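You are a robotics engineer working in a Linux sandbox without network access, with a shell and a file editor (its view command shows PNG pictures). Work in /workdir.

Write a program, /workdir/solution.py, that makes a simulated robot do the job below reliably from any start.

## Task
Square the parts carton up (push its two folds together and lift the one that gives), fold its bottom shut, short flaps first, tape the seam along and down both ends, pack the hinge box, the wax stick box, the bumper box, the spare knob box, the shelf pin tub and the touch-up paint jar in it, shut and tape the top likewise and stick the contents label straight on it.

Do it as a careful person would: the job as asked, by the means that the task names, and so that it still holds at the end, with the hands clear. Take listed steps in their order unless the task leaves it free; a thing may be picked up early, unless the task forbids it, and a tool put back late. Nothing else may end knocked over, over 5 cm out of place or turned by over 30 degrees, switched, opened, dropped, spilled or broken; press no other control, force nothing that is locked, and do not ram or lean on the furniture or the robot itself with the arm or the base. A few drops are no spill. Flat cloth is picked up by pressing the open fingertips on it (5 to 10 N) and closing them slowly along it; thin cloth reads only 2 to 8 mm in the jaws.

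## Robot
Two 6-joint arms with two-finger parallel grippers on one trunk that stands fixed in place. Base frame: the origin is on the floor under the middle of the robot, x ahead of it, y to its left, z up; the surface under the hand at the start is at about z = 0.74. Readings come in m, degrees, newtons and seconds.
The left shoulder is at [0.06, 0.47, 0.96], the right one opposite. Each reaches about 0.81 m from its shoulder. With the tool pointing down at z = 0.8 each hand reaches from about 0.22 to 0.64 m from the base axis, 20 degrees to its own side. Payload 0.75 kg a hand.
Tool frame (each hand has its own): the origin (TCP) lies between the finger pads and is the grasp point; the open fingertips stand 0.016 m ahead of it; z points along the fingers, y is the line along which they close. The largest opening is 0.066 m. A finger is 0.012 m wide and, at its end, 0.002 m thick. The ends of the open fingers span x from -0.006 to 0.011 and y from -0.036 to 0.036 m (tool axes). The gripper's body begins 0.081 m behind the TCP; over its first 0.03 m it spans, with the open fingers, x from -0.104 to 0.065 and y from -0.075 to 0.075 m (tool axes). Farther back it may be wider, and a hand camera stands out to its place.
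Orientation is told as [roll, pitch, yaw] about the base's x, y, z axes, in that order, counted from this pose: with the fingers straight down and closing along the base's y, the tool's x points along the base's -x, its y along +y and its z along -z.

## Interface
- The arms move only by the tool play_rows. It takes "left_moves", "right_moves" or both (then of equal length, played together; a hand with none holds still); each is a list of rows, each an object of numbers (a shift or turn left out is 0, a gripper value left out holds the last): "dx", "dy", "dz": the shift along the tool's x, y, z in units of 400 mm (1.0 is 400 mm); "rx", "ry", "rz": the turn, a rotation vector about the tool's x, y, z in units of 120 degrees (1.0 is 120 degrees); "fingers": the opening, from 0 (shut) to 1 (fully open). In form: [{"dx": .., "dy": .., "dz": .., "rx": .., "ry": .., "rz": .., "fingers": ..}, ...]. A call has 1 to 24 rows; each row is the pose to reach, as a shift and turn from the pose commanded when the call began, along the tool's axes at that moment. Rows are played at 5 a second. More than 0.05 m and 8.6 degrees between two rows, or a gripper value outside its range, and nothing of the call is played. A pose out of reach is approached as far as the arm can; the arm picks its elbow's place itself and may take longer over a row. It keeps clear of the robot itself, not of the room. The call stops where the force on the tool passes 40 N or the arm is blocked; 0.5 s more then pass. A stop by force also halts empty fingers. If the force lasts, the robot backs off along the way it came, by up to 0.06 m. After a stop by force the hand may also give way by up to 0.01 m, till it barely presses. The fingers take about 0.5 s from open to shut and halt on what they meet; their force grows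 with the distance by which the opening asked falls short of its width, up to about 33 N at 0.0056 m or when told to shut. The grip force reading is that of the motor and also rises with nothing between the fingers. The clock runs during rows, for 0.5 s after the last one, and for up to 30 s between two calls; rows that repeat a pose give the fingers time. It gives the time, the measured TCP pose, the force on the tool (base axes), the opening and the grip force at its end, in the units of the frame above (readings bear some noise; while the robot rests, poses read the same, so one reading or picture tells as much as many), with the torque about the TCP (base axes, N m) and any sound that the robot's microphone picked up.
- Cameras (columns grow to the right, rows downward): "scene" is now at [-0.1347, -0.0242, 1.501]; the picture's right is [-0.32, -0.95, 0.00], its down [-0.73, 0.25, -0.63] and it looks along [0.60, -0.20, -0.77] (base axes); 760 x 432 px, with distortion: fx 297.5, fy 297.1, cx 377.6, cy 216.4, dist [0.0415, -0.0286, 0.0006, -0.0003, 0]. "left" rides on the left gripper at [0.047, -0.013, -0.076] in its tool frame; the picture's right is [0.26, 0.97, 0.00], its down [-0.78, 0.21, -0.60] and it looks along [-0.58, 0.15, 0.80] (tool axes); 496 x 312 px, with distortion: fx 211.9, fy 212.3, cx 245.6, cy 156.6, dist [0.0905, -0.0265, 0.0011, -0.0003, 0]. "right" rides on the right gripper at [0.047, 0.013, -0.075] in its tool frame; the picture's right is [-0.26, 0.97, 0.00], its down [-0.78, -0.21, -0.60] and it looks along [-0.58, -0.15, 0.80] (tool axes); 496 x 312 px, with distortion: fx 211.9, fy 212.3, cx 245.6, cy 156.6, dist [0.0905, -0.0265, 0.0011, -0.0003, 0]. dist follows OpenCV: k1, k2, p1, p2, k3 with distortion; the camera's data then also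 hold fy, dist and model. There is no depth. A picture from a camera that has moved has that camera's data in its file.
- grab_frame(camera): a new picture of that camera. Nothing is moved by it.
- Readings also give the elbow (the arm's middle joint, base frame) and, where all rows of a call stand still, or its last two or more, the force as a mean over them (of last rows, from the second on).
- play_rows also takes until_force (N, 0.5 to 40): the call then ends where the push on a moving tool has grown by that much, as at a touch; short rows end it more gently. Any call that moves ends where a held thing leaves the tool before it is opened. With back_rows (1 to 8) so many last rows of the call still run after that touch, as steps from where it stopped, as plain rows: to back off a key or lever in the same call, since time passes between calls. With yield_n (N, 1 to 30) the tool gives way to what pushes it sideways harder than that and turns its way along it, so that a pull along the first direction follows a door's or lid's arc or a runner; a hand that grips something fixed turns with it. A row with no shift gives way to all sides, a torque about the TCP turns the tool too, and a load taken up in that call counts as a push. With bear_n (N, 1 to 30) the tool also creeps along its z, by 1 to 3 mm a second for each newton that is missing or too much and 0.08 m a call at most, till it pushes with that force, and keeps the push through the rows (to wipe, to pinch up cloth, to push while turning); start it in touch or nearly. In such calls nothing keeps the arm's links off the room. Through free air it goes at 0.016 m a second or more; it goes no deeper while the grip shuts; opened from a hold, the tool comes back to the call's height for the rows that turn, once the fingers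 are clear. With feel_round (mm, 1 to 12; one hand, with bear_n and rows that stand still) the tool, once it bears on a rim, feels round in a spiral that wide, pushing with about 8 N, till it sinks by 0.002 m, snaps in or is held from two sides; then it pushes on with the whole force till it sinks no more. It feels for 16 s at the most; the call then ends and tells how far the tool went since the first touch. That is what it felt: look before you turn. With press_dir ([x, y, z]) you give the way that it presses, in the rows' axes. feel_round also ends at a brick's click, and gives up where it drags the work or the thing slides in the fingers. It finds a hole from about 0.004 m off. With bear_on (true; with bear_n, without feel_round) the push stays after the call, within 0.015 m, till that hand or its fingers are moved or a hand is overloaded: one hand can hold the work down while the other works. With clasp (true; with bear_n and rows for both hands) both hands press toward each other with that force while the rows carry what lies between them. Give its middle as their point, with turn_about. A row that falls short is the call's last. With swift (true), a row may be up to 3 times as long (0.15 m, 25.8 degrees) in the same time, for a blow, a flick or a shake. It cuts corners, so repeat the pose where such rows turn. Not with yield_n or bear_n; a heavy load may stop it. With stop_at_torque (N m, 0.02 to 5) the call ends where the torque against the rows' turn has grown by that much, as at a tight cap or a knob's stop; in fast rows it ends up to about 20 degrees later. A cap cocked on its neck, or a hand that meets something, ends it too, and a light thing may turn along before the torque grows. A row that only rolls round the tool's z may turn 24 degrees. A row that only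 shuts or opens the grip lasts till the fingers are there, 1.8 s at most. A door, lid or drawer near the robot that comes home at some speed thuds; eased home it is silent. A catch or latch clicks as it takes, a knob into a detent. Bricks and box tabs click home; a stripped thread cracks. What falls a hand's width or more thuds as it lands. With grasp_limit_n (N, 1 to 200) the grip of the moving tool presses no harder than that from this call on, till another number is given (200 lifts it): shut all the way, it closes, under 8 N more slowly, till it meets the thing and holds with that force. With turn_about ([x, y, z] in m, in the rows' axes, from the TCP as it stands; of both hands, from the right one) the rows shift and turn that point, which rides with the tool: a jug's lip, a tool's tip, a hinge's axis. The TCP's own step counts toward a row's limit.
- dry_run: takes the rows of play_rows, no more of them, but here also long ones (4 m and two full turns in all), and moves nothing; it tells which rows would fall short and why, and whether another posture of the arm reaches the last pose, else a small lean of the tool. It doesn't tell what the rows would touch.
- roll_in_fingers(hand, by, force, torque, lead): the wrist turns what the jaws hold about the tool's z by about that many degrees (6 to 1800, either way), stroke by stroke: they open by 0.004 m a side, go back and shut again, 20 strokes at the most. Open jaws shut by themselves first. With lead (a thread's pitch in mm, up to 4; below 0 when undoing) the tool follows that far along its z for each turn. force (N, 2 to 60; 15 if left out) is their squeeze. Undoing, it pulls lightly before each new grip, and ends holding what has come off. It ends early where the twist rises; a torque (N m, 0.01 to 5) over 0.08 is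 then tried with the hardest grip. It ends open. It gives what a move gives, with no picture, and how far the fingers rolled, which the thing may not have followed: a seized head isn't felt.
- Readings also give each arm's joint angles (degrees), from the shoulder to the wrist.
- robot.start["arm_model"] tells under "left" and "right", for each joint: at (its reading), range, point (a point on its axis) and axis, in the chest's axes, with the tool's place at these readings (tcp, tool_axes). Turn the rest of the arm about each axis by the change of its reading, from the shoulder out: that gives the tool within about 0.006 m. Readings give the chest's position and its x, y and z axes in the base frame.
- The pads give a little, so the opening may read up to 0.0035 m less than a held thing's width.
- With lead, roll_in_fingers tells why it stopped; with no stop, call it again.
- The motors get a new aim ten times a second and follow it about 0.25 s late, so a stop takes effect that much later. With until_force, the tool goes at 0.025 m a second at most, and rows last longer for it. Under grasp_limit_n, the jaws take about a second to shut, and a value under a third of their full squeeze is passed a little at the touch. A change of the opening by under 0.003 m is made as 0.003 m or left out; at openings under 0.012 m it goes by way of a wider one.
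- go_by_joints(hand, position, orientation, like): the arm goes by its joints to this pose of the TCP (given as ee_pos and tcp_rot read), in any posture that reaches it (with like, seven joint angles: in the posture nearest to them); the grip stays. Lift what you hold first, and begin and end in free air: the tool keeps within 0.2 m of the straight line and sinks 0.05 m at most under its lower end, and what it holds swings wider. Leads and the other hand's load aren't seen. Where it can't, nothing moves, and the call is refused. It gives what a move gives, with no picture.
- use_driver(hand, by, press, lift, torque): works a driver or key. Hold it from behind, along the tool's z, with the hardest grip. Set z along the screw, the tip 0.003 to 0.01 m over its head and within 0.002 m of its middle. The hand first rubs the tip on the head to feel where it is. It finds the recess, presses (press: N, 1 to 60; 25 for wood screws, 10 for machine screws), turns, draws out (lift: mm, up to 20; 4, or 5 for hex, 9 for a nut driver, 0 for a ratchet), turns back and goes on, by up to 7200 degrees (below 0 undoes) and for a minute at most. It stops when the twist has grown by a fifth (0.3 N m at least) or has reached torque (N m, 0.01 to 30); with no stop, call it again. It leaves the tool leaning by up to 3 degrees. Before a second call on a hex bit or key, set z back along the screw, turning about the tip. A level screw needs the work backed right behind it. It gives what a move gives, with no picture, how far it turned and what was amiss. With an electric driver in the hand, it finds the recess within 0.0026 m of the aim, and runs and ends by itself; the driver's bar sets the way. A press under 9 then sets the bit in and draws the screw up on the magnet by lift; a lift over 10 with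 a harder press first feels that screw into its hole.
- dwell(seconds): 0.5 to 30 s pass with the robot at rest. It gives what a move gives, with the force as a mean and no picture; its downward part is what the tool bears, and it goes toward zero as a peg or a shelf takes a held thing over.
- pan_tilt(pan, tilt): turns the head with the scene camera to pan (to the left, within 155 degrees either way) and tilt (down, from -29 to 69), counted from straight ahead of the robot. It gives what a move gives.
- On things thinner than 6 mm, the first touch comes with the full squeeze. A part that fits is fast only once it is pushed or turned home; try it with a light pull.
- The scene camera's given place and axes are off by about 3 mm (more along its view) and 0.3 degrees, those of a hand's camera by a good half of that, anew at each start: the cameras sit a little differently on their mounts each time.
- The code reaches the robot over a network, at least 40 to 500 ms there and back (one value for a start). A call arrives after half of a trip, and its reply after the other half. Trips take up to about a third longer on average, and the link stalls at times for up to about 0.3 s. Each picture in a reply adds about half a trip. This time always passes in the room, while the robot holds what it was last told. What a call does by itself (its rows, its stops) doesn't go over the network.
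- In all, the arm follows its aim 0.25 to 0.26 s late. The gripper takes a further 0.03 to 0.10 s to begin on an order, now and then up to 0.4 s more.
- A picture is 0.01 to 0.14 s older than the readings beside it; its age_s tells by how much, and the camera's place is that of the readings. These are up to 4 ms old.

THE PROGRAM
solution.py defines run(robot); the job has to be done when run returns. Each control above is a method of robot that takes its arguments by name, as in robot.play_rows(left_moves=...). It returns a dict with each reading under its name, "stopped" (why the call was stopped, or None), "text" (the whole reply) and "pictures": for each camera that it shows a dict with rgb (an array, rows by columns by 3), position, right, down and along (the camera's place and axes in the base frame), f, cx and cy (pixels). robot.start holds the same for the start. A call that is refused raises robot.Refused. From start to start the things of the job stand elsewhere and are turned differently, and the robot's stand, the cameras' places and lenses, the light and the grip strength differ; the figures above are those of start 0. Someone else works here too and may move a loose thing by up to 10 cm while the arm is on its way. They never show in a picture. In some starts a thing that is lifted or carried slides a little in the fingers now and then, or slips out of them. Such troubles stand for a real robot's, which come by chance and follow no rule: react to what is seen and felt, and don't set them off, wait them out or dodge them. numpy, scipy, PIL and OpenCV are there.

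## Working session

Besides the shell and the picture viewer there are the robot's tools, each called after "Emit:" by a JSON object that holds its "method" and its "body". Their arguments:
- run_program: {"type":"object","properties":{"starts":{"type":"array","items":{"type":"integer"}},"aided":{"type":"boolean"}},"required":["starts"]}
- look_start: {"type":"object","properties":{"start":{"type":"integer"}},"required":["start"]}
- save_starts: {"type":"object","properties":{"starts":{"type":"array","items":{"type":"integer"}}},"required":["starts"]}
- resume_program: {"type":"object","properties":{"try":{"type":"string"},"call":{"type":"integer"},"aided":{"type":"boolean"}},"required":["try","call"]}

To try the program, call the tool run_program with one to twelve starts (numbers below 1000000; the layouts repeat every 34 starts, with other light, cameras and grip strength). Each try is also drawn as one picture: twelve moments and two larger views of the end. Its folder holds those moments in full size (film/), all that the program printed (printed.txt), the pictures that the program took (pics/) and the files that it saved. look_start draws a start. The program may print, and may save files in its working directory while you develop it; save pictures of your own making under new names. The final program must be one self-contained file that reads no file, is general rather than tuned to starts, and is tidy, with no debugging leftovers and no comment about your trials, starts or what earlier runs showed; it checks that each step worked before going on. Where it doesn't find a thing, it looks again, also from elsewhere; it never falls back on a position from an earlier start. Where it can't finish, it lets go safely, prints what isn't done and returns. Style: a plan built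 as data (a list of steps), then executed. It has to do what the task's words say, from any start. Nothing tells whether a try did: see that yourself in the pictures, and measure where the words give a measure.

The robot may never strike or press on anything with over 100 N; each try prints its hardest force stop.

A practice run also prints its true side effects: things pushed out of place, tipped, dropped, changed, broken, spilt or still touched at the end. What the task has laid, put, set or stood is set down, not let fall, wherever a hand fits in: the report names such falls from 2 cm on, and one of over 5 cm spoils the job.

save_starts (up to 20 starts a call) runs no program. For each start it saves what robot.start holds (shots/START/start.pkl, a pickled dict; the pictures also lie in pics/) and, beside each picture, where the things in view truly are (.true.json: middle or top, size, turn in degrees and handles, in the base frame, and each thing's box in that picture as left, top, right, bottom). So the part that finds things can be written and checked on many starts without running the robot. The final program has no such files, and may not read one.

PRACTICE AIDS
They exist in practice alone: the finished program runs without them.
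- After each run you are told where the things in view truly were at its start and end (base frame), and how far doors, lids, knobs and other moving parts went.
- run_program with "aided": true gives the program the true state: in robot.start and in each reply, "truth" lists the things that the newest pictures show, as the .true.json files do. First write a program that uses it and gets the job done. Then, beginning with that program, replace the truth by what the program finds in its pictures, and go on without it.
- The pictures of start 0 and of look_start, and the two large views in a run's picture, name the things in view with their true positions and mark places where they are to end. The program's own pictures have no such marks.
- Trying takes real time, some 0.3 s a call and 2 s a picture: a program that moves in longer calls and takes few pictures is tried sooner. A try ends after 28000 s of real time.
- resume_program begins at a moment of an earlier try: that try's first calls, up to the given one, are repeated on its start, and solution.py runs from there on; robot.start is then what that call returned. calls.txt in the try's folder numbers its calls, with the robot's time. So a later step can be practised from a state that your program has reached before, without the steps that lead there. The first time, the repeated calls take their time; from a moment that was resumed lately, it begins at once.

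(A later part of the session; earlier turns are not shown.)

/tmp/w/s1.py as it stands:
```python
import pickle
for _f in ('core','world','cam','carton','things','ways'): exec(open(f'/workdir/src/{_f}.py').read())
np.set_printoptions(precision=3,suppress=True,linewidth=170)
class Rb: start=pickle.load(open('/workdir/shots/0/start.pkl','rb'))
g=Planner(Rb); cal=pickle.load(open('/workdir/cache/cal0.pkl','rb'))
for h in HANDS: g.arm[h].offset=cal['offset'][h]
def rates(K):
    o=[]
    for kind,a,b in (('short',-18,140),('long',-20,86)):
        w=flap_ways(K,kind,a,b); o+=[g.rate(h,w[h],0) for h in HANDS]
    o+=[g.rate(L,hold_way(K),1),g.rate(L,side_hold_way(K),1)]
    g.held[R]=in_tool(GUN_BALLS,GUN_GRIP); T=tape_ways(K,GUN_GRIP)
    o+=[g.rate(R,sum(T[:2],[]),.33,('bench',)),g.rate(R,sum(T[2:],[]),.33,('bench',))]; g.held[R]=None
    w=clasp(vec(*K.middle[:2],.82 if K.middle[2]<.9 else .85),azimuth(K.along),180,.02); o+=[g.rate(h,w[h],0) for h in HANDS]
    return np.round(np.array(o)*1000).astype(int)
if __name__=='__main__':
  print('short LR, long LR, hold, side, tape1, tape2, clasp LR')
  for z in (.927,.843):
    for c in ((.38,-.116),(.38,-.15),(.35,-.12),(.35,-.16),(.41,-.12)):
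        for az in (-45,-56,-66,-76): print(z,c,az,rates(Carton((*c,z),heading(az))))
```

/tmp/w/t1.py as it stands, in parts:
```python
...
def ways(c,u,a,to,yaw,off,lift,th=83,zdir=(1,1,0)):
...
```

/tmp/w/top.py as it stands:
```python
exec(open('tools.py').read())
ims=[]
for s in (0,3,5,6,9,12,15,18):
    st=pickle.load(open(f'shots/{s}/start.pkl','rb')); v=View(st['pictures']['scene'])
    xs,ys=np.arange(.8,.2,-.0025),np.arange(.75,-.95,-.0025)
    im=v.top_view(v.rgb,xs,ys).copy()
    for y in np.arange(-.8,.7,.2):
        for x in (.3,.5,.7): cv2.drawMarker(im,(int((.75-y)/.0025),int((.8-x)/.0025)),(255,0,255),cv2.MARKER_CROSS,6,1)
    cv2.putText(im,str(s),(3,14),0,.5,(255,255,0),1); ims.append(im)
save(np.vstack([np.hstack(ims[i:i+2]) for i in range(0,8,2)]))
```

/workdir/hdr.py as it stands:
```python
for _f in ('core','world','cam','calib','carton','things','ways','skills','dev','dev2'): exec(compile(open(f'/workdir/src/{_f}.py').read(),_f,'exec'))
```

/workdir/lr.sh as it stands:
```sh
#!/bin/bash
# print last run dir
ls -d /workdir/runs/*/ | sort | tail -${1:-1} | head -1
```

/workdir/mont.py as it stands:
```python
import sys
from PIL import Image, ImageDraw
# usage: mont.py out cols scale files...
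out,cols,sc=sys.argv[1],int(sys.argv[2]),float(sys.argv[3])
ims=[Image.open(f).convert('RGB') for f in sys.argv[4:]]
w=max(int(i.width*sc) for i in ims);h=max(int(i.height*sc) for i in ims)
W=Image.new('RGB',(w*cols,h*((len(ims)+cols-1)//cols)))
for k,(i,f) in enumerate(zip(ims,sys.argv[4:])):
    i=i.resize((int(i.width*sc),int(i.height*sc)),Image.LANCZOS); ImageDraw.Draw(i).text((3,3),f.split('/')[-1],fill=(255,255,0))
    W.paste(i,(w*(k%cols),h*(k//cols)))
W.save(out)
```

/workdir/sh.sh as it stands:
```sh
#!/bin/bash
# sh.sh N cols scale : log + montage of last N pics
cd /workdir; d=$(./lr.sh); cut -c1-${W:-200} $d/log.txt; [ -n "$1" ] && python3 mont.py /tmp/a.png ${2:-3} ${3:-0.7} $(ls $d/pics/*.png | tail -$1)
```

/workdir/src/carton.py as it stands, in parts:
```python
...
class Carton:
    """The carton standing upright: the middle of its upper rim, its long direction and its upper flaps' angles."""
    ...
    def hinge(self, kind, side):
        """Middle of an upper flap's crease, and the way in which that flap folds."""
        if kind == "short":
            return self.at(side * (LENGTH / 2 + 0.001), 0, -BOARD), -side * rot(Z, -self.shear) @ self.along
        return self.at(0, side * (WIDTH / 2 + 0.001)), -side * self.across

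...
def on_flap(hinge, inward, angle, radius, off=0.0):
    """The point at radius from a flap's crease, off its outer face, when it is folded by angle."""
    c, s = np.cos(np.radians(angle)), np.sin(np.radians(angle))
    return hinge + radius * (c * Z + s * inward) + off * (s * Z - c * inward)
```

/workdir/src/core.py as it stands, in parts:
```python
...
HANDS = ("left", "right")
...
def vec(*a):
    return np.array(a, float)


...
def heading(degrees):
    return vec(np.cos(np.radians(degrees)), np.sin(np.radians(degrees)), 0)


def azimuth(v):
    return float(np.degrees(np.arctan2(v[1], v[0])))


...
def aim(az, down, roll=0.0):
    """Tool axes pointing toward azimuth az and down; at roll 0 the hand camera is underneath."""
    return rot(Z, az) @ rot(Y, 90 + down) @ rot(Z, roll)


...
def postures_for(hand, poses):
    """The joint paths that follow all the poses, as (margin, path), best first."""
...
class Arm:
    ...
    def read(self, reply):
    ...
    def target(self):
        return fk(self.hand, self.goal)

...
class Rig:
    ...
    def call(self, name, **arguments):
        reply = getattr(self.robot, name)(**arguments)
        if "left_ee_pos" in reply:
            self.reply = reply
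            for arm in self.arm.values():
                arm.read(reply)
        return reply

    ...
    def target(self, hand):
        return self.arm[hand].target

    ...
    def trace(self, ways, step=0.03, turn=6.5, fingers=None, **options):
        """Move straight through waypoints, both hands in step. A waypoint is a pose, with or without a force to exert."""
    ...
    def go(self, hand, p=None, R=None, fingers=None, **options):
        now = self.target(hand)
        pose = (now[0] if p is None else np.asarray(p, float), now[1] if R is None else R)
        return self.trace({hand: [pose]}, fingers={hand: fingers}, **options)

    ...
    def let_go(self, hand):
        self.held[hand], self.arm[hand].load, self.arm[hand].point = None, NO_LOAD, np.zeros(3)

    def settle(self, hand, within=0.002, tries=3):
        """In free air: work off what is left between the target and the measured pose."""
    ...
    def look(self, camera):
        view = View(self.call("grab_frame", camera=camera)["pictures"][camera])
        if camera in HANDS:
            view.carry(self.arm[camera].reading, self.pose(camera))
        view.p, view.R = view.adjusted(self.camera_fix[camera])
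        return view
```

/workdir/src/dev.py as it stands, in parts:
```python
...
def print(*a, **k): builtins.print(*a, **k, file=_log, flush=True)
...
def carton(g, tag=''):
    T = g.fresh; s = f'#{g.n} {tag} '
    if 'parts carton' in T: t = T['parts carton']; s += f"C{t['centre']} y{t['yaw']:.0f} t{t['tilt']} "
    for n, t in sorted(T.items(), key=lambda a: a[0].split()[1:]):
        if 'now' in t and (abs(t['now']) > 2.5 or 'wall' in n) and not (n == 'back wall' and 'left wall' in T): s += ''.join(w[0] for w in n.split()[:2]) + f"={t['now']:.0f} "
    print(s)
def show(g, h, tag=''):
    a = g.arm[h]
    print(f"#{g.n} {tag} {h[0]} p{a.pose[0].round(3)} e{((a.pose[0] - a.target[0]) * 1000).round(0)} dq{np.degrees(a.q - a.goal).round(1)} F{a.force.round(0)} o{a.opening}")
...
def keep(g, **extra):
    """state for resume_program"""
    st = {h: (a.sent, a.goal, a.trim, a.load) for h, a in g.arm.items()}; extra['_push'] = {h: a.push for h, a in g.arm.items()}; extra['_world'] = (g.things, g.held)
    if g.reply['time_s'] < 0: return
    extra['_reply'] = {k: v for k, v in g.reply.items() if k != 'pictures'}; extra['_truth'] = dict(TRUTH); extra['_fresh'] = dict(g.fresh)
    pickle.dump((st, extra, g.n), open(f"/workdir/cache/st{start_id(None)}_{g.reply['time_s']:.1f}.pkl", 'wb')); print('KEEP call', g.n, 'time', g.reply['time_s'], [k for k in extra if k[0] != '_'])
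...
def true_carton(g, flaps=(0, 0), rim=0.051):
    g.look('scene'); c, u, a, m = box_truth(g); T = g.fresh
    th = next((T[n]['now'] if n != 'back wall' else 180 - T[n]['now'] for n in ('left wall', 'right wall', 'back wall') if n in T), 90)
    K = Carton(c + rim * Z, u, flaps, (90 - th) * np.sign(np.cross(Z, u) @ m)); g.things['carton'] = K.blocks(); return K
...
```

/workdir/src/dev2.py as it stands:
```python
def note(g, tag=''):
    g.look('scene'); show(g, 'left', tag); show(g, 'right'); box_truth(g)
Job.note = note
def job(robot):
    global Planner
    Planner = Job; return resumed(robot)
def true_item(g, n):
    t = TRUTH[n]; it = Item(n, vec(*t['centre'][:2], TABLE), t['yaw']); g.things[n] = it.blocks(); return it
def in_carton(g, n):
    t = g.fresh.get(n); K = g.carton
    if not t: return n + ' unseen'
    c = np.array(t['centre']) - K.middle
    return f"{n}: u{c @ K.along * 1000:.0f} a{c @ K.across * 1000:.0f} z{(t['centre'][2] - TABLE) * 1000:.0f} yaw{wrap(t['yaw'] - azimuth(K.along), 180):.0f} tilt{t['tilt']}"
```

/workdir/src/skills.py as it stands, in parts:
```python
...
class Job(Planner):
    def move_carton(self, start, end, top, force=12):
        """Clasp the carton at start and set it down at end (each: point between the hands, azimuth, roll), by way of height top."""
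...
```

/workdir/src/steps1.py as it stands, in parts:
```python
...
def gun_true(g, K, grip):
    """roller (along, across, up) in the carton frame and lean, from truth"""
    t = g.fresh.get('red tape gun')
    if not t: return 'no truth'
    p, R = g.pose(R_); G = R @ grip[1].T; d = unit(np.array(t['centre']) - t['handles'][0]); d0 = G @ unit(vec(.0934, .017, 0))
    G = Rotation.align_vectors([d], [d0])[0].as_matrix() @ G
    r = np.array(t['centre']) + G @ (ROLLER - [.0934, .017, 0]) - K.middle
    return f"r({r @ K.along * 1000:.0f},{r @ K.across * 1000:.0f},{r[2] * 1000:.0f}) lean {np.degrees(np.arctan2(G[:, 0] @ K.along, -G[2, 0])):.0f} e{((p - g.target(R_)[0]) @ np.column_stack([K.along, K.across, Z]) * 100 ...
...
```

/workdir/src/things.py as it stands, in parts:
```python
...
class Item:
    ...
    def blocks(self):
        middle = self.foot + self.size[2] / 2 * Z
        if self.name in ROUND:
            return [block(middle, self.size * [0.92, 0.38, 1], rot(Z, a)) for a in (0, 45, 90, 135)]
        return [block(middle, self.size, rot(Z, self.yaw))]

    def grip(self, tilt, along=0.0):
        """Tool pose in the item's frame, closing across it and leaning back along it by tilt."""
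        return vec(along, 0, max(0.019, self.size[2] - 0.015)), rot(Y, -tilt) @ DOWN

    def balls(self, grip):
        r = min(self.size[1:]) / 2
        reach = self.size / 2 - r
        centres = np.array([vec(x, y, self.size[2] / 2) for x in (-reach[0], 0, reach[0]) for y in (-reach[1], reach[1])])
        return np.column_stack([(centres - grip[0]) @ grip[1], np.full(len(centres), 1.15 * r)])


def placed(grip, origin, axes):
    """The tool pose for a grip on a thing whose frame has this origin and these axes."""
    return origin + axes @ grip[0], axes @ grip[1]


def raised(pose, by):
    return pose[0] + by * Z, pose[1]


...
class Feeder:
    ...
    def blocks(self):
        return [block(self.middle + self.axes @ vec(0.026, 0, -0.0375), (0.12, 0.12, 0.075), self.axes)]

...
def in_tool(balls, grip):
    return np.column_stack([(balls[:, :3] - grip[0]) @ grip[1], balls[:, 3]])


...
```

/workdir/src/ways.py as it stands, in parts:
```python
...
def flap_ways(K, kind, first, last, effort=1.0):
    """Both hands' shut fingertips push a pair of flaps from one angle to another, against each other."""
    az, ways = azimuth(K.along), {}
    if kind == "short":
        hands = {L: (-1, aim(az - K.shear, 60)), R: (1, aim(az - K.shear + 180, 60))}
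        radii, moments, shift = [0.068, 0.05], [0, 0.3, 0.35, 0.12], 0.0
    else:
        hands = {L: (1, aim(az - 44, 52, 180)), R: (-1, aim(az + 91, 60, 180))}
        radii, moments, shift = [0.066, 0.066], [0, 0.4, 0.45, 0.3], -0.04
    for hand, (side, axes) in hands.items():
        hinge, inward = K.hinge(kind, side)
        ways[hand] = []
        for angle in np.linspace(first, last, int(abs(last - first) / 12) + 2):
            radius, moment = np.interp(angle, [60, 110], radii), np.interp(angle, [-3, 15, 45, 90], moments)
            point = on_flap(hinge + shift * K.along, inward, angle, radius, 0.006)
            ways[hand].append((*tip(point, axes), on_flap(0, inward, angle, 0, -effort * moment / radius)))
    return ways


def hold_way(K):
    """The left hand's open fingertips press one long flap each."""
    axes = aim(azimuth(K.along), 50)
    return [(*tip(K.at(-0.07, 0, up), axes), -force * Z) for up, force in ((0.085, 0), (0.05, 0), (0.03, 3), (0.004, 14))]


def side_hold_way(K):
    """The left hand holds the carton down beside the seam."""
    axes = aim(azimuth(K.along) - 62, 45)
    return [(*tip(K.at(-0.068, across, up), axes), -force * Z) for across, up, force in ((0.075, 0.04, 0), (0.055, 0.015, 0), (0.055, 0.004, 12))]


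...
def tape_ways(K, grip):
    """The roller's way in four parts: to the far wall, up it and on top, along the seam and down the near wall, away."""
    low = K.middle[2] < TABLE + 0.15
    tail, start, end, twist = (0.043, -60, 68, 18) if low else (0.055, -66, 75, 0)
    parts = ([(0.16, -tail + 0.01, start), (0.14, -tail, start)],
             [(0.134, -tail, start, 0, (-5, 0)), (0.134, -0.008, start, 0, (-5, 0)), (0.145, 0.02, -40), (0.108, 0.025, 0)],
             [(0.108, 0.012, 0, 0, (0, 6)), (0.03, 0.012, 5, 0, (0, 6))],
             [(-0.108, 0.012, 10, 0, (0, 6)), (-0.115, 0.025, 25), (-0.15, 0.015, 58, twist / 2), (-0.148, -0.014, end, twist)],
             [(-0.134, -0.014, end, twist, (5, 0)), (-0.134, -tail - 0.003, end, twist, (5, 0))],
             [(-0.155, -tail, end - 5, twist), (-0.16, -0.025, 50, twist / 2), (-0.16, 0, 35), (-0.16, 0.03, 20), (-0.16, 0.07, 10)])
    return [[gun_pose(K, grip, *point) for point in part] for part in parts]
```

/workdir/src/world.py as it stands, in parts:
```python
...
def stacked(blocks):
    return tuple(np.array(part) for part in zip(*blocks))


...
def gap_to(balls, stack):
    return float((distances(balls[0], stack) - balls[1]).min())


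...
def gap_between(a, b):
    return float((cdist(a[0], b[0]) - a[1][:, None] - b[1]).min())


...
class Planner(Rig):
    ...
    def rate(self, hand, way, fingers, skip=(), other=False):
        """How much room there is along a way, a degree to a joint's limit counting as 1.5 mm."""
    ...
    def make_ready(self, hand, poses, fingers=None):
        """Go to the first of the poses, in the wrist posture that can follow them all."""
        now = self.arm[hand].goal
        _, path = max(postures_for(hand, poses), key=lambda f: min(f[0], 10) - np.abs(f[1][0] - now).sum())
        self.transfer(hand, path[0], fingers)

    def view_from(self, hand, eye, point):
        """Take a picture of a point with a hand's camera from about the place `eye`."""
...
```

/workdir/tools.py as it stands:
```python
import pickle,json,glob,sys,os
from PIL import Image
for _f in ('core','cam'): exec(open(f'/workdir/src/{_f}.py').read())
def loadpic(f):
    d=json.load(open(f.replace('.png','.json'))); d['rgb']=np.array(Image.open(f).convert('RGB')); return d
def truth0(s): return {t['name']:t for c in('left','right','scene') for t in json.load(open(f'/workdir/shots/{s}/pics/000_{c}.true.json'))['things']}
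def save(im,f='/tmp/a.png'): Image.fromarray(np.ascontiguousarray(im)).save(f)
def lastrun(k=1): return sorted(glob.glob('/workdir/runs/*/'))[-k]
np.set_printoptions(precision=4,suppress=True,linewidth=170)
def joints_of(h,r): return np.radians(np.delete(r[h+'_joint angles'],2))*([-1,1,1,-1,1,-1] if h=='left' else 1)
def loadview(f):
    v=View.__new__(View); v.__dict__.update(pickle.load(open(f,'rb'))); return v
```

```bash
cd /workdir; python3 - <<'E'
s=open('src/ways.py').read()
s=s.replace("aim(az - 44, 52, 180)","aim(az - 28, 50, 180)")
s=s.replace("""    axes = aim(azimuth(K.along) - 62, 45)
    return [(*tip(K.at(-0.068, across, up), axes), -force * Z) for across, up, force in ((0.075, 0.04, 0), (0.055, 0.015, 0), (0.055, 0.004, 12))]""","""    axes = aim(azimuth(K.along) - 45, 27, -90)
    return [(*tip(K.at(-0.068, across, up), axes), -force * Z) for across, up, force in ((0.08, 0.04, 0), (0.06, 0.015, 0), (0.06, 0.004, 12))]""")
s=s.replace("(0.043, -60, 68, 18) if low else (0.055, -66, 75, 0)","(0.043, -60, 66, 14) if low else (0.055, -66, 75, 0)")
s=s.replace("(-0.15, 0.015, 58, twist / 2), (-0.148, -0.014, end, twist)]","(-0.15, 0.015, 56, twist / 3), (-0.148, -0.014, end, twist / 2)]")
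s=s.replace("[(-0.134, -0.014, end, twist, (5, 0)),","[(-0.134, -0.014, end, twist / 2, (5, 0)),")
s=s.replace("    \"\"\"The roller's way in four parts: to the far wall, up it and on top, along the seam and down the near wall, away.\"\"\"","    \"\"\"The roller's way in parts: to the far wall, up it, along the first of the seam, along the rest, down the near wall, away.\"\"\"")
open('src/ways.py','w').write(s)
E
cat >> src/skills.py <<'E'

    def fold(self, kind, top, hold):
        """Fold a pair of flaps to the angle top, hold them there and let them spring back."""
        K = self.see_carton()
        there, back = flap_ways(K, kind, -20, top), flap_ways(K, kind, top, 55 if kind == "short" else 30, 0)
        for hand in (R, L):
            self.make_ready(hand, there[hand], 0)
            self.settle(hand)
        self.trace(there, step=0.015); show(self, L, 'top'); show(self, R); carton(self)
        self.call("dwell", seconds=hold); carton(self)
        self.trace(back, step=0.015)
        self.trace({hand: [raised(self.target(hand), 0.05)] for hand in HANDS}); carton(self, 'released')

    def take_gun(self):
        gun = self.see_gun()
        at = placed(GUN_GRIP, gun.handle, gun.axes)
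        self.make_ready(R, [raised(at, 0.08), at], 0.62)
        self.look(R)
        gun = self.see_gun()
        at = placed(GUN_GRIP, gun.handle, gun.axes)
        self.go(R, *raised(at, 0.04))
        self.settle(R)
        self.go(R, *at, step=0.015)
        self.settle(R, 0.003, 1)
        print('  gun', self.grip(R, 0))
        del self.things["gun"]
        self.held[R] = in_tool(GUN_BALLS, GUN_GRIP)
        self.arm[R].load = (4.3, GUN_GRIP[1].T @ (vec(0.11, 0.01, 0) - GUN_GRIP[0]))
        self.arm[R].point = GUN_GRIP[1].T @ (ROLLER - GUN_GRIP[0])
        self.go(R, *raised(at, 0.1), step=0.02)
        self.gun = gun

    def return_gun(self):
        at = placed(GUN_GRIP, self.gun.handle, self.gun.axes)
        self.make_ready(R, [raised(at, 0.1), at])
        self.go(R, *raised(at, 0.02))
        self.settle(R)
        self.go(R, *at, step=0.01)
        self.let_go(R)
        self.go(R, *at)
        self.grip(R, 0.62)
        self.go(R, *raised(at, 0.1))
        self.things["gun"] = self.gun.blocks()

    def press(self, way, fingers):
        self.make_ready(L, way, fingers)
        self.settle(L)
        self.trace({L: way[1:]}, step=0.012); show(self, L, 'press'); carton(self)

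    def lift_off(self, hand):
        p, axes = self.target(hand)
        self.trace({hand: [(p + 0.01 * Z, axes), (p + 0.035 * Z - 0.025 * axes[:, 2], axes)]}, step=0.008)

    def tape(self):
        K = self.see_carton()
        self.press(hold_way(K), 1)
        self.flaps = (90, 90)
        K = self.see_carton()
        come, climb, first, rest, descend, leave = tape_ways(K, GUN_GRIP)

        def roll(way, settle=False, step=0.01):
            for point in way:
                self.trace({R: [point]}, step=step); print(self.n, gun_true(self, K, GUN_GRIP))
            if settle:
                self.settle(R)

        self.make_ready(R, come + climb + first + rest + descend + leave)
        roll(come[1:], True)
        roll(climb, True)
        roll(first)
        self.lift_off(L)
        self.press(side_hold_way(K), 0)
        roll(rest, True)
        roll(descend)
        roll(leave, step=0.02)
        self.lift_off(L)
E
cat >> src/dev2.py <<'E'
exec(open('/workdir/src/steps0.py').read()); exec(open('/workdir/src/steps1.py').read())
def _see_carton(g): g.carton = true_carton(g, g.flaps); return g.carton
def _see_gun(g):
    t = TRUTH['red tape gun']; gun = Gun(t['handles'][0], t['yaw']); g.things['gun'] = gun.blocks(); return gun
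Job.see_carton, Job.see_gun, Job.flaps = _see_carton, _see_gun, (0, 0)
E
cat > solution.py < hdr.py; cat >> solution.py <<'E'
def run(robot):
    g,ex=job(robot); K=g.see_carton()
    for n in ITEM_SIZE: g.things.pop(n,None)
    g.move_carton((vec(*K.middle[:2],.82),azimuth(K.along),180),(vec(.378,-.12,.82),-66,180),.85,15)
    g.fold('short',140,12); g.flaps=(84,0); keep(g)
    g.fold('long',86,3); g.flaps=(84,50); keep(g)
    g.take_gun(); g.tape(); keep(g)
    g.return_gun(); K=g.see_carton()
    g.view_from(R,K.at(.26,-.08,.06),K.at(.12,0,-.03))
    g.view_from(L,K.at(-.26,.03,.08),K.at(-.12,0,-.03)); g.look('scene'); keep(g)
E
python3 mock.py 0 1109.7; grep -v "^#\|^   [a-z]" /tmp/mock/log.txt | head -5
```

```text
   !! call 361 gap 1 margin 27
   !! call 396 gap 9 margin 32
   !! call 398 gap 9 margin 34
   !! call 361 gap 1 margin 27
   !! call 396 gap 9 margin 32
   !! call 398 gap 9 margin 34
  gun 0.0559Traceback (most recent call last):
  File "/workdir/mock.py", line 37, in <module>
    runpy.run_path('/workdir/solution.py')['run'](Mock(n,sys.argv[2] if len(sys.argv)>2 else None));print('mock ok')
    ~~~~~~~~~~~~~~~~~~~~~~~~~~~~~~~~~~~~~~~~~~~~~^^^^^^^^^^^^^^^^^^^^^^^^^^^^^^^^^^^^^^^^^^^^^^^^^^
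  File "/workdir/solution.py", line 8, in run
    g.take_gun(); g.tape(); keep(g)
                  ~~~~~~^^
  File "skills", line 129, in tape
  File "world", line 189, in make_ready
  File "core", line 181, in postures_for
<run_path>.OutOfReach: the right arm cannot follow the way from [ 0.421 -0.33   0.868]
```

```bash
cd /workdir; python3 - <<'E'
s=open('src/dev2.py').read()
s=s.replace("def _see_carton(g): g.carton = true_carton(g, g.flaps); return g.carton","""def _see_carton(g):
    if g.reply['time_s'] < 0 and hasattr(g, 'carton'): g.carton.short, g.carton.long = g.flaps; g.things['carton'] = g.carton.blocks(); return g.carton
    g.carton = true_carton(g, g.flaps); return g.carton""")
open('src/dev2.py','w').write(s)
s=open('solution.py').read()
s=s.replace(".85,15)\n",".85,15); g.carton=Carton((.378,-.12,.843),heading(-66))\n")
open('solution.py','w').write(s)
E
python3 mock.py 0 1109.7
cat > /tmp/w/s4.py <<'E'
__name__='x'; exec(open('/tmp/w/s1.py').read())
import itertools
def path(h,w): return postures_for(h,w)[0][1]
ST=(((.38,-.12),-66),((.35,-.13),-70),((.37,-.15),-68))
def W(K,side,rel,down,roll,sh):
    ax=aim(azimuth(K.along)+rel,down,roll); hinge,inward=K.hinge('long',side)
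    return [tip(on_flap(hinge+sh*K.along,inward,a,.066,.006),ax) for a in (-20,0,30,60,86)]
res=[]
for l,r,sh in itertools.product(itertools.product((-28,-36),(42,50),(180,90,-90)),itertools.product((91,110,125),(45,60),(180,0)),(-.04,-.06)):
    o=[]
    for c,az in ST[::2]:
      for z in (.843,.927):
        K=Carton((*c,z),heading(az),(84,86)); a,b=W(K,1,*l,sh),W(K,-1,*r,sh)
        try:
            pa,pb=path(L,a),path(R,b); A,B=g.balls(L,pa[-1],0),g.balls(R,pb[-1],0); A0=g.balls(L,pa[0],0); K.long=0
            o.append([g.rate(L,a,0),g.rate(R,b,0),gap_between(A,B),gap_to((A0[0][8:],A0[1][8:]),stacked(K.blocks()))])
        except OutOfReach: o.append([-1]*4)
    o=np.min(o,0); res.append((round(o.min()*1000),l,r,sh,(o*1000).round().tolist()))
for r in sorted(res)[::-1][:8]: print(r)
E
python3 /tmp/w/s4.py
```

```text
   !! call 392 gap 10 margin 23
   !! call 394 gap 10 margin 25
mock ok
(35, (-28, 42, 90), (91, 60, 180), -0.06, [36.0, 39.0, 36.0, 35.0])
(35, (-28, 42, 90), (91, 45, 180), -0.06, [36.0, 35.0, 39.0, 35.0])
(35, (-28, 42, 90), (91, 45, 0), -0.06, [36.0, 35.0, 42.0, 35.0])
(35, (-28, 42, -90), (91, 45, 180), -0.06, [36.0, 35.0, 35.0, 35.0])
(35, (-28, 42, -90), (91, 45, 0), -0.06, [36.0, 35.0, 38.0, 35.0])
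(34, (-28, 42, -90), (91, 60, 180), -0.06, [36.0, 39.0, 34.0, 35.0])
(33, (-28, 42, 180), (91, 60, 180), -0.06, [36.0, 39.0, 33.0, 33.0])
(33, (-28, 42, 180), (91, 60, 0), -0.06, [36.0, 39.0, 33.0, 33.0])
```

```bash
cd /workdir; sed -i 's/aim(az - 28, 50, 180)/aim(az - 28, 42, 90)/; s/aim(az + 91, 60, 180)/aim(az + 91, 55, 180)/; s/\[0, 0.4, 0.45, 0.3\], -0.04/[0, 0.4, 0.45, 0.3], -0.055/' src/ways.py; python3 mock.py 0 1109.7; grep -c . /tmp/mock/log.txt; tail -3 runs/067_start0/calls.txt
```

```text
mock ok
52
574 1108.6 s play_rows
575 1109.7 s dwell
576 1109.8 s grab_frame
```

Emit:
{"method": "resume_program", "body": {"try": "067_start0", "call": 575, "aided": true}}

```text
start 0: the program crashed; ended at 1356 s after 133 calls; force stops 7, the hardest at 44 N; side effects: spares carton left is still touched; spares carton front top is still touched; spares knob was dropped, not set down; picture: runs/068_start0/film.png
truly, at the start (base frame, m): hinge box middle [0.308, 0.049, 0.76], turned 97.0 degrees; parts carton inside top [0.425, -0.26, 0.828], turned -90.0 degrees; wax stick box middle [0.345, -0.045, 0.751], turned -89.0 degrees; bumper box middle [0.424, 0.112, 0.75], turned 159.0 degrees; spare knob box middle [0.42, -0.045, 0.76], turned -89.0 degrees; shelf pin tub middle [0.502, 0.003, 0.757], turned 146.0 degrees; touch-up paint jar middle [0.414, 0.019, 0.761], turned -159.0 degrees; contents label middle [0.59, 0.005, 0.815], turned -90.0 degrees; parts carton front bottom flap middle [0.376, -0.26, 0.742], turned to 0.0 degrees (shut 90.0, open 0.0); parts carton left bottom flap middle [0.38, -0.225, 0.749], turned to 0.0 degrees (shut 90.0, open 0.0); parts carton back bottom flap middle [0.376, -0.43, 0.752], turned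 to 0.0 degrees (shut 90.0, open 0.0); parts carton left wall middle [0.47, -0.225, 0.749], turned to 2.0 degrees (shut 90.0, open 0.0); parts carton back wall middle [0.47, -0.43, 0.752], turned to 178.0 degrees (shut 90.0, open 0.0); parts carton left top flap middle [0.56, -0.225, 0.749], turned to 0.0 degrees (shut 90.0, open 0.0); parts carton front top flap middle [0.564, -0.26, 0.742], turned to 0.0 degrees (shut 90.0, open 0.0); parts carton back top flap middle [0.564, -0.43, 0.752], turned to 0.0 degrees (shut 90.0, open 0.0)
truly, at the end (base frame, m): parts carton middle [0.305, 0.121, 0.802], turned -1.0 degrees; hinge box middle [0.274, -0.028, 0.766], turned -1.0 degrees; parts carton inside top [0.316, 0.035, 0.759], turned -1.0 degrees; bumper box middle [0.347, -0.016, 0.777], turned 174.0 degrees; spare knob box middle [0.387, 0.228, 0.761], turned 25.0 degrees; shelf pin tub middle [0.3, 0.014, 0.767], turned -90.0 degrees; contents label middle [0.59, 0.005, 0.815], turned -90.0 degrees; parts carton front top flap middle [0.289, 0.164, 0.858], turned to -80.0 degrees (shut 90.0, open 0.0); parts carton right top flap middle [0.368, 0.032, 0.873], turned to 84.0 degrees (shut 90.0, open 0.0); parts carton left top flap middle [0.209, 0.037, 0.842], turned to 64.8 degrees (shut 90.0, open 0.0); parts carton front bottom flap middle [0.318, 0.078, 0.753], turned to 89.8 degrees (shut 90.0, open 0.0); parts carton right wall middle [0.423, 0.032, 0.836], turned to 88.1 degrees (shut 90.0, open 0.0); parts carton right bottom flap middle [0.395, 0.032, 0.779], turned to 89.7 degrees (shut 90.0, open 0.0); parts carton back top flap middle [0.282, -0.051, 0.893], turned to 2.3 degrees (shut 90.0, open 0.0); parts carton left wall middle [0.189, 0.036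, 0.769], turned to 88.1 degrees (shut 90.0, open 0.0); green light lead middle [0.396, 0.22, 0.743]
truly, parts that move: parts carton front bottom flap turns from 90 (shut) to 0 (open) degrees: 0 at the start, 0 to 90.1 on the way, 89.8 at the end; parts carton left bottom flap turns from 90 (shut) to 0 (open) degrees: 0 at the start, 0 to 89.9 on the way, 89.7 at the end; parts carton back bottom flap turns from 90 (shut) to 0 (open) degrees: 0 at the start, 0 to 89.9 on the way, 89.8 at the end; parts carton left wall turns from 90 (shut) to 0 (open) degrees: 2 at the start, 2 to 90.3 on the way, 88.1 at the end; parts carton back wall turns from 90 (shut) to 0 (open) degrees: 178 at the start, 89.7 to 178 on the way, 89.7 at the end; parts carton left top flap turns from 90 (shut) to 0 (open) degrees: 0 at the start, 0 to 126.2 on the way, 64.8 at the end; parts carton front top flap turns from 90 (shut) to 0 (open) degrees: 0 at the start, -107.4 to 10.4 on the way, -80 at the end; parts carton back top flap turns from 90 (shut) to 0 (open) degrees: 0 at the start, 0 to 11.7 on the way, 2.3 at the end
Traceback (most recent call last):
  File "solution.py", line 11, in run
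    g.view_from(L,K.at(-.26,.03,.08),K.at(-.12,0,-.03)); g.look('scene'); keep(g)
    ~~~~~~~~~~~^^^^^^^^^^^^^^^^^^^^^^^^^^^^^^^^^^^^^^^^
  File "world", line 206, in view_from
  File "world", line 159, in transfer
<run_path>.Trouble: the left arm finds no free way
```

```bash
cd /workdir; W=200 ./sh.sh 9 3 0.62 | sed 's/dq\[[^]]*\]//' | cut -c1-130 
```

```text
no kept state 1108.5
   box c[ 0.351 -0.008  0.792] u[ 0.2  -0.98  0.  ] a[-0. -0.  1.] th89 n11 res2.9
#13 clasped l p[0.322 0.127 0.817] e[-1. -4. -1.]  F[-5. 11. -2.] o0.0
#13  r p[ 0.376 -0.144  0.823] e[-2.  1. -0.]  F[  1. -12.  -0.] o0.0559
   box c[ 0.351 -0.006  0.792] u[ 0.2  -0.98  0.  ] a[-0. -0.  1.] th89 n11 res2.8
#15 up l p[0.32  0.128 0.843] e[-3. -3. -5.]  F[-4. 12. -7.] o0.0
#15  r p[ 0.375 -0.143  0.848] e[-4.  2. -6.]  F[ 5. -8. -4.] o0.0559
   box c[ 0.349 -0.005  0.817] u[ 0.2  -0.98 -0.  ] a[-0. -0.  1.] th89 n11 res2.7
#17 half l p[0.321 0.068 0.846] e[-1. -3. -2.]  F[-3. 11. -2.] o0.0
#17  r p[ 0.404 -0.196  0.85 ] e[-3.  2. -3.]  F[  2. -11.  -2.] o0.0559
   box c[ 0.364 -0.061  0.82 ] u[ 0.3  -0.95 -0.01] a[ 0.   -0.01  1.  ] th89 n11 res2.8
#19 over l p[0.32  0.006 0.845] e[-0. -3. -3.]  F[-6. 12. -3.] o0.0
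#19  r p[ 0.432 -0.247  0.852] e[-3.  1. -2.]  F[ -4. -12.  -1.] o0.0559
   box c[ 0.377 -0.117  0.821] u[ 0.4  -0.92  0.  ] a[0. 0. 1.] th89 n11 res3.0
#22 down l p[0.321 0.006 0.817] e[ 1. -3.  3.]  F[-8. 15.  0.] o0.0
#22  r p[ 0.434 -0.247  0.823] e[-2.  2.  3.]  F[  6. -11.   2.] o0.0559
   box c[ 0.379 -0.116  0.792] u[ 0.4  -0.92  0.  ] a[-0. -0.  1.] th89 n11 res2.7
#24 away l p[0.305 0.043 0.834] e[-1.  2. -4.]  F[ 0. -1. -4.] o0.0
#24  r p[ 0.449 -0.282  0.842] e[-1. -1. -2.]  F[ 5.  0. -4.] o0.0559
   box c[ 0.379 -0.116  0.792] u[ 0.4  -0.91 -0.  ] a[-0. -0.  1.] th89 n11 res3.3
   box c[ 0.379 -0.116  0.792] u[ 0.4  -0.91 -0.  ] a[-0. -0.  1.] th89 n11 res3.3
#34 top l p[ 0.344 -0.038  0.833] e[ 3. -7. 15.]  F[ 4. -8.  6.] o0.0
#34  r p[ 0.414 -0.198  0.821] e[-2.  3.  2.]  F[-4.  4.  2.] o0.0
#34  C[0.458, -0.08, 0.792] y-66 t90 rb=90 lb=90 fb=90 rt=140 lt=126 rw=89 lw=89 
#35  C[0.458, -0.08, 0.792] y-66 t90 rb=90 lb=90 fb=90 rt=140 lt=126 rw=89 lw=89 
#37 released C[0.458, -0.08, 0.792] y-66 t90 rb=90 lb=90 fb=90 lt=76 rt=85 lw=89 rw=89 
KEEP call 37 time 1179.5 []
   box c[ 0.379 -0.115  0.792] u[ 0.4  -0.92  0.  ] a[-0. -0.  1.] th89 n10 res3.1
   >> 49 ['stopped in row 9 (right hand): the force on the tool passed its limit at 40 N (the readings are from after the stop); t
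#49 top l p[0.461 0.011 0.897] e[-0.  0.  0.]  F[ 4.  2. -5.] o0.0
#49  r p[ 0.293 -0.083  0.88 ] e[ 0.  0. -0.]  F[ 3. 10. -4.] o0.0
#49  C[0.487, -0.05, 0.792] y-60 t90 fb=90 rb=90 bt=4 ft=8 lt=76 rt=85 lw=90 rw=90 
#50  C[0.486, -0.05, 0.792] y-60 t90 fb=90 rb=90 bt=4 ft=8 lt=76 rt=85 lw=90 rw=90 
   >> 51 ['stopped in row 8 (left hand): the arm was blocked (hand on something outside); the commanded pose is now the measured o
#52 released C[0.493, -0.044, 0.792] y-61 t90 fb=90 rb=90 lt=76 rt=84 lw=90 rw=90 
KEEP call 52 time 1208.1 []
  gun 0.0218
   box c[ 0.468 -0.093  0.792] u[ 0.67 -0.75  0.  ] a[-0. -0.  1.] th90 n9 res2.2
#72 press l p[ 0.41  -0.022  0.829] e[ -5.  12. -30.]  F[-1.  3.  2.] o0.0659
#72  C[0.524, -0.026, 0.792] y-48 t90 fb=90 rb=90 lt=126 rt=84 lw=90 
   box c[ 0.459 -0.083  0.792] u[ 0.67 -0.75  0.  ] a[-0. -0.  1.] th90 n9 res2.2
78 r(177,114,-39) lean -56 e[12. -6. -0.] F[ 2. -2. -4.] o0.0218
81 r(172,133,-44) lean -52 e[ 1.  1. -0.] F[11.  3. -4.] o0.0226
82 r(166,134,-17) lean -52 e[-6.  0. -8.] F[ 9.  2. -7.] o0.0229
83 r(161,136,24) lean -34 e[-14.   6. -11.] F[ 1.  2. -7.] o0.0226
84 r(113,134,55) lean 6 e[-7.  2. -4.] F[ 5.  2. -6.] o0.0226
88 r(119,118,30) lean 4 e[ 3. -2. -8.] F[ 2. -4. -4.] o0.0218
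89 r(85,119,41) lean 21 e[17. -3.  2.] F[ 8. -2.  1.] o0.0241
#97 press l p[0.457 0.024 0.844] e[ -3.   2. -11.]  F[11. -7. 12.] o0.0
#97  C[0.419, 0.006, 0.792] y-49 t90 fb=90 rb=90 ft=-107 rt=84 lt=76 lw=90 
98 r(-82,117,23) lean 15 e[ 17.   0. -10.] F[ 9. -5. -5.] o0.0218
99 r(-76,84,41) lean 35 e[12.  2.  6.] F[ 8. -4. -5.] o0.0233
100 r(-140,25,11) lean 55 e[-2. -4.  9.] F[ 7. -7. -4.] o0.0218
101 r(-135,26,11) lean 70 e[-8. -3. 23.] F[ 3. -6.  4.] o0.0218
105 r(-95,24,11) lean 79 e[ 5.  1. -2.] F[-5.  3.  1.] o0.0241
106 r(-85,25,14) lean 89 e[6. 1. 3.] F[ 3. -4.  5.] o0.0266
107 r(-105,26,12) lean 84 e[3. 2. 3.] F[ 4. -2.  4.] o0.027
108 r(-102,18,14) lean 71 e[ 2.  2. -2.] F[2. 2. 1.] o0.0274
109 r(-106,4,3) lean 50 e[  3.   0. -10.] F[-3.  5. -1.] o0.0263
110 r(-124,4,3) lean 28 e[  5.   3. -16.] F[ 2.  1. -3.] o0.0241
111 r(-167,4,28) lean 7 e[  3.   3. -23.] F[ 0.  1. -8.] o0.0218
KEEP call 112 time 1320.6 []
   box c[ 0.353 -0.03   0.804] u[ 0.63 -0.77  0.09] a[-0.14 -0.    0.99] th90 n8 res2.1
   >> 130 ['stopped in row 3 (left hand): the force on the tool passed its limit at 40 N (the readings are from after the stop); t
   >> 131 ['stopped in row 5 (left hand): the force on the tool passed its limit at 40 N (the readings are from after the stop); t
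   >> 132 ['stopped in row 6 (left hand): the force on the tool passed its limit at 40 N (the readings are from after the stop); t
   >> 133 ['stopped in row 4 (left hand): the force on the tool passed its limit at 40 N (the readings are from after the stop); t
```

View /tmp/a.png

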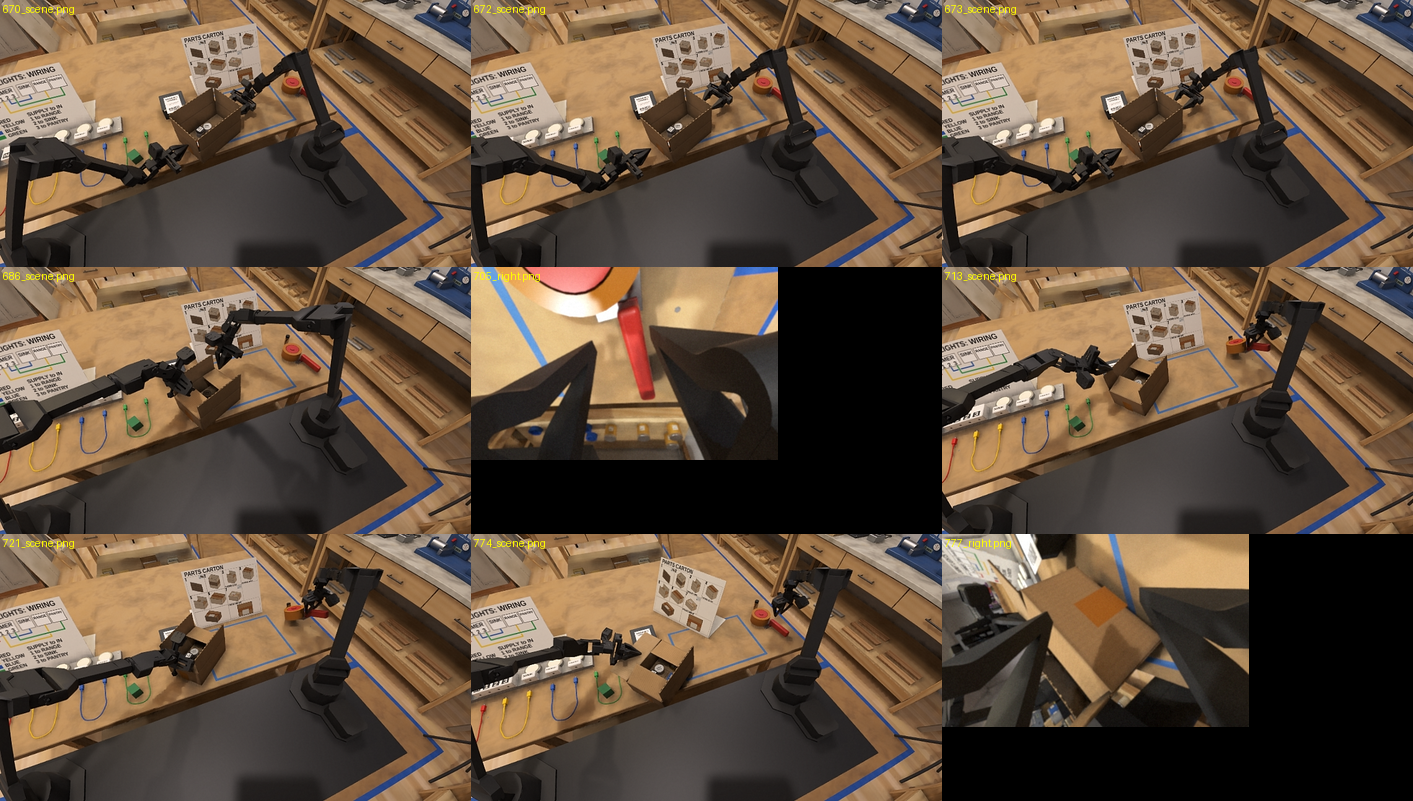

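```bash
cd /workdir
cp solution.py /tmp/w/top.py; python3 mock.py 0 807.9
```

```text
mock ok
```

Emit:
{"method": "resume_program", "body": {"try": "064_start0", "call": 383, "aided": true}}

```text
start 0: the program ran to its end; ended at 1034 s after 121 calls; force stops 1, the hardest at 40 N; side effects: none; picture: runs/069_start0/film.png
truly, at the start (base frame, m): hinge box middle [0.308, 0.049, 0.76], turned 97.0 degrees; parts carton inside top [0.425, -0.26, 0.828], turned -90.0 degrees; wax stick box middle [0.345, -0.045, 0.751], turned -89.0 degrees; bumper box middle [0.424, 0.112, 0.75], turned 159.0 degrees; spare knob box middle [0.42, -0.045, 0.76], turned -89.0 degrees; shelf pin tub middle [0.502, 0.003, 0.757], turned 146.0 degrees; touch-up paint jar middle [0.414, 0.019, 0.761], turned -159.0 degrees; contents label middle [0.59, 0.005, 0.815], turned -90.0 degrees; parts carton front bottom flap middle [0.376, -0.26, 0.742], turned to 0.0 degrees (shut 90.0, open 0.0); parts carton left bottom flap middle [0.38, -0.225, 0.749], turned to 0.0 degrees (shut 90.0, open 0.0); parts carton back bottom flap middle [0.376, -0.43, 0.752], turned to 0.0 degrees (shut 90.0, open 0.0); parts carton left wall middle [0.47, -0.225, 0.749], turned to 2.0 degrees (shut 90.0, open 0.0); parts carton back wall middle [0.47, -0.43, 0.752], turned to 178.0 degrees (shut 90.0, open 0.0); parts carton left top flap middle [0.56, -0.225, 0.749], turned to 0.0 degrees (shut 90.0, open 0.0); parts carton front top flap middle [0.564, -0.26, 0.742], turned to 0.0 degrees (shut 90.0, open 0.0); parts carton back top flap middle [0.564, -0.43, 0.752], turned to 0.0 degrees (shut 90.0, open 0.0)
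truly, at the end (base frame, m): parts carton middle [0.463, -0.076, 0.792], turned -57.0 degrees; hinge box middle [0.464, 0.218, 0.76], turned 180.0 degrees; wax stick box middle [0.393, 0.407, 0.751], turned 1.0 degrees; bumper box middle [0.358, 0.311, 0.75], turned -179.0 degrees; spare knob box middle [0.355, 0.499, 0.76], turned 0.0 degrees; shelf pin tub middle [0.456, 0.499, 0.757], turned -165.0 degrees; touch-up paint jar middle [0.446, 0.31, 0.761], turned -106.0 degrees; contents label middle [0.59, 0.005, 0.815], turned -90.0 degrees; parts carton right wall middle [0.457, -0.226, 0.792], turned to 89.7 degrees (shut 90.0, open 0.0); parts carton left wall middle [0.324, -0.021, 0.792], turned to 89.7 degrees (shut 90.0, open 0.0); parts carton left top flap middle [0.348, -0.057, 0.841], turned to 87.7 degrees (shut 90.0, open 0.0); parts carton right top flap middle [0.433, -0.189, 0.841], turned to 87.7 degrees (shut 90.0, open 0.0); parts carton right bottom flap middle [0.433, -0.189, 0.745], turned to 89.7 degrees (shut 90.0, open 0.0); parts carton back top flap middle [0.347, -0.152, 0.869], turned to 53.2 degrees (shut 90.0, open 0.0); parts carton front top flap middle [0.434, -0.095, 0.869], turned to 53.3 degrees (shut 90.0, open 0.0); parts carton back wall middle [0.318, -0.171, 0.792], turned to 90.3 degrees (shut 90.0, open 0.0)
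truly, parts that move: parts carton front bottom flap turns from 90 (shut) to 0 (open) degrees: 0 at the start, 0 to 90.1 on the way, 90 at the end; parts carton left bottom flap turns from 90 (shut) to 0 (open) degrees: 0 at the start, 0 to 89.9 on the way, 89.8 at the end; parts carton back bottom flap turns from 90 (shut) to 0 (open) degrees: 0 at the start, 0 to 0 on the way, 0 at the end; parts carton left wall turns from 90 (shut) to 0 (open) degrees: 2 at the start, 2 to 89.7 on the way, 89.7 at the end; parts carton back wall turns from 90 (shut) to 0 (open) degrees: 178 at the start, 90.3 to 178 on the way, 90.3 at the end; parts carton left top flap turns from 90 (shut) to 0 (open) degrees: 0 at the start, 0 to 138.5 on the way, 87.7 at the end; parts carton front top flap turns from 90 (shut) to 0 (open) degrees: 0 at the start, 0 to 90.3 on the way, 53.3 at the end; parts carton back top flap turns from 90 (shut) to 0 (open) degrees: 0 at the start, 0 to 90.3 on the way, 53.2 at the end
```

```bash
cd /workdir; W=200 ./sh.sh 6 3 0.62 | sed 's/dq\[[^]]*\]//' | cut -c1-130 | tail -n +20 
```

```text
   box c[ 0.379 -0.116  0.792] u[ 0.4  -0.92 -0.  ] a[0. 0. 1.] th89 n10 res2.1
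#162 top l p[ 0.343 -0.035  0.822] e[ 1. -4.  4.]  F[  6. -11.   3.] o0.0
#162  r p[ 0.414 -0.197  0.822] e[-2.  4.  4.]  F[-0.  4.  5.] o0.0
#162  C[0.457, -0.079, 0.792] y-66 t90 rb=90 lb=90 fb=90 rt=139 lt=138 rw=89 lw=89 
#163  C[0.457, -0.079, 0.792] y-66 t90 rb=90 lb=90 fb=90 rt=139 lt=138 rw=89 lw=89 
#165 released C[0.457, -0.079, 0.792] y-66 t90 rb=90 lb=90 rt=84 lt=84 rw=89 lw=89 
KEEP call 165 time 866.2 []
   box c[ 0.378 -0.114  0.792] u[ 0.4  -0.92  0.  ] a[-0. -0.  1.] th89 n10 res2.4
#176 top l p[ 0.38  -0.04   0.861] e[ 4.  3. -4.]  F[4. 1. 4.] o0.0
#176  r p[ 0.326 -0.077  0.864] e[-3.  0. -3.]  F[-5. -5.  2.] o0.0
#176  C[0.454, -0.08, 0.792] y-65 t90 fb=90 rb=90 lt=90 bt=86 ft=84 rt=90 lw=90 rw=90 
#177  C[0.454, -0.08, 0.792] y-65 t90 fb=90 rb=90 lt=90 bt=86 ft=84 rt=90 lw=90 rw=90 
#179 released C[0.454, -0.081, 0.792] y-65 t90 fb=90 rb=90 bt=48 ft=47 lt=87 rt=87 lw=90 rw=90 
KEEP call 179 time 895.6 []
  gun 0.0218
   box c[ 0.375 -0.118  0.792] u[ 0.42 -0.91  0.  ] a[-0. -0.  1.] th90 n8 res2.4
#195 press l p[ 0.34  -0.043  0.861] e[-1.  2.  2.]  F[-3.  6. 15.] o0.0655
#195  C[0.454, -0.081, 0.792] y-65 t90 fb=90 lt=90 bt=90 ft=90 rt=90 lw=90 
   box c[ 0.375 -0.118  0.792] u[ 0.42 -0.91  0.  ] a[-0. -0.  1.] th90 n8 res2.4
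202 r(143,70,-43) lean -59 e[ 1. -1.  1.] F[-3. -1. -4.] o0.0218
204 r(138,73,-40) lean -60 e[ 2. -0. -0.] F[ 4. -1. -2.] o0.0218
205 r(137,71,-16) lean -58 e[ 0. -1. -5.] F[ 3. -1. -6.] o0.0218
206 r(149,74,19) lean -40 e[ 2.  2. -3.] F[-0. -0. -7.] o0.0218
207 r(108,74,26) lean 0 e[ 1.  2. -3.] F[-1. -3. -5.] o0.0218
209 r(107,75,17) lean -1 e[ 1. -0. -1.] F[ 1.  0. -2.] o0.0218
210 r(30,79,16) lean 5 e[ 1. -0. -2.] F[-1. -1. -4.] o0.0218
#217 press l p[ 0.404 -0.015  0.851] e[-2.  2. -3.]  F[ 1. -3. 10.] o0.0
#217  C[0.454, -0.081, 0.792] y-65 t90 fb=90 lt=90 ft=90 bt=53 rt=90 lw=90 
218 r(-80,96,14) lean 17 e[ 13.   4. -10.] F[ 9. -2. -3.] o0.0218
219 r(-74,89,39) lean 35 e[17. 10.  1.] F[ 8.  1. -5.] o0.0229
220 r(-104,47,55) lean 69 e[10.  9. 13.] F[ 8. -1. -0.] o0.0244
221 r(-105,46,60) lean 85 e[ 5.  7. 24.] F[7. 1. 2.] o0.0263
225 r(-127,17,-34) lean 63 e[-2. -3. -5.] F[-2. -1. -4.] o0.0222
226 r(-126,16,-61) lean 63 e[-1. -0.  3.] F[-9.  1. -3.] o0.0222
227 r(-146,15,-60) lean 58 e[2. 1. 2.] F[-1.  1. -3.] o0.0222
   >> 228 ['stopped in row 4 (right hand): the force on the tool passed its limit at 40 N (the readings are from after the stop); 
228 r(-136,5,-92) lean 55 e[0. 0. 0.] F[13. -8. -1.] o0.0218
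229 r(-160,22,-7) lean 33 e[-2.  0.  8.] F[ 0.  0. -7.] o0.0218
230 r(-167,22,23) lean 18 e[-4.  2.  9.] F[-12.   6.  -6.] o0.0218
231 r(-168,24,66) lean 8 e[-1.  2. 10.] F[-4.  4. -5.] o0.0218
KEEP call 232 time 1001.0 []
   box c[ 0.391 -0.123  0.792] u[ 0.54 -0.84  0.  ] a[-0. -0.  1.] th90 n8 res1.8
KEEP call 253 time 1034.2 []
```

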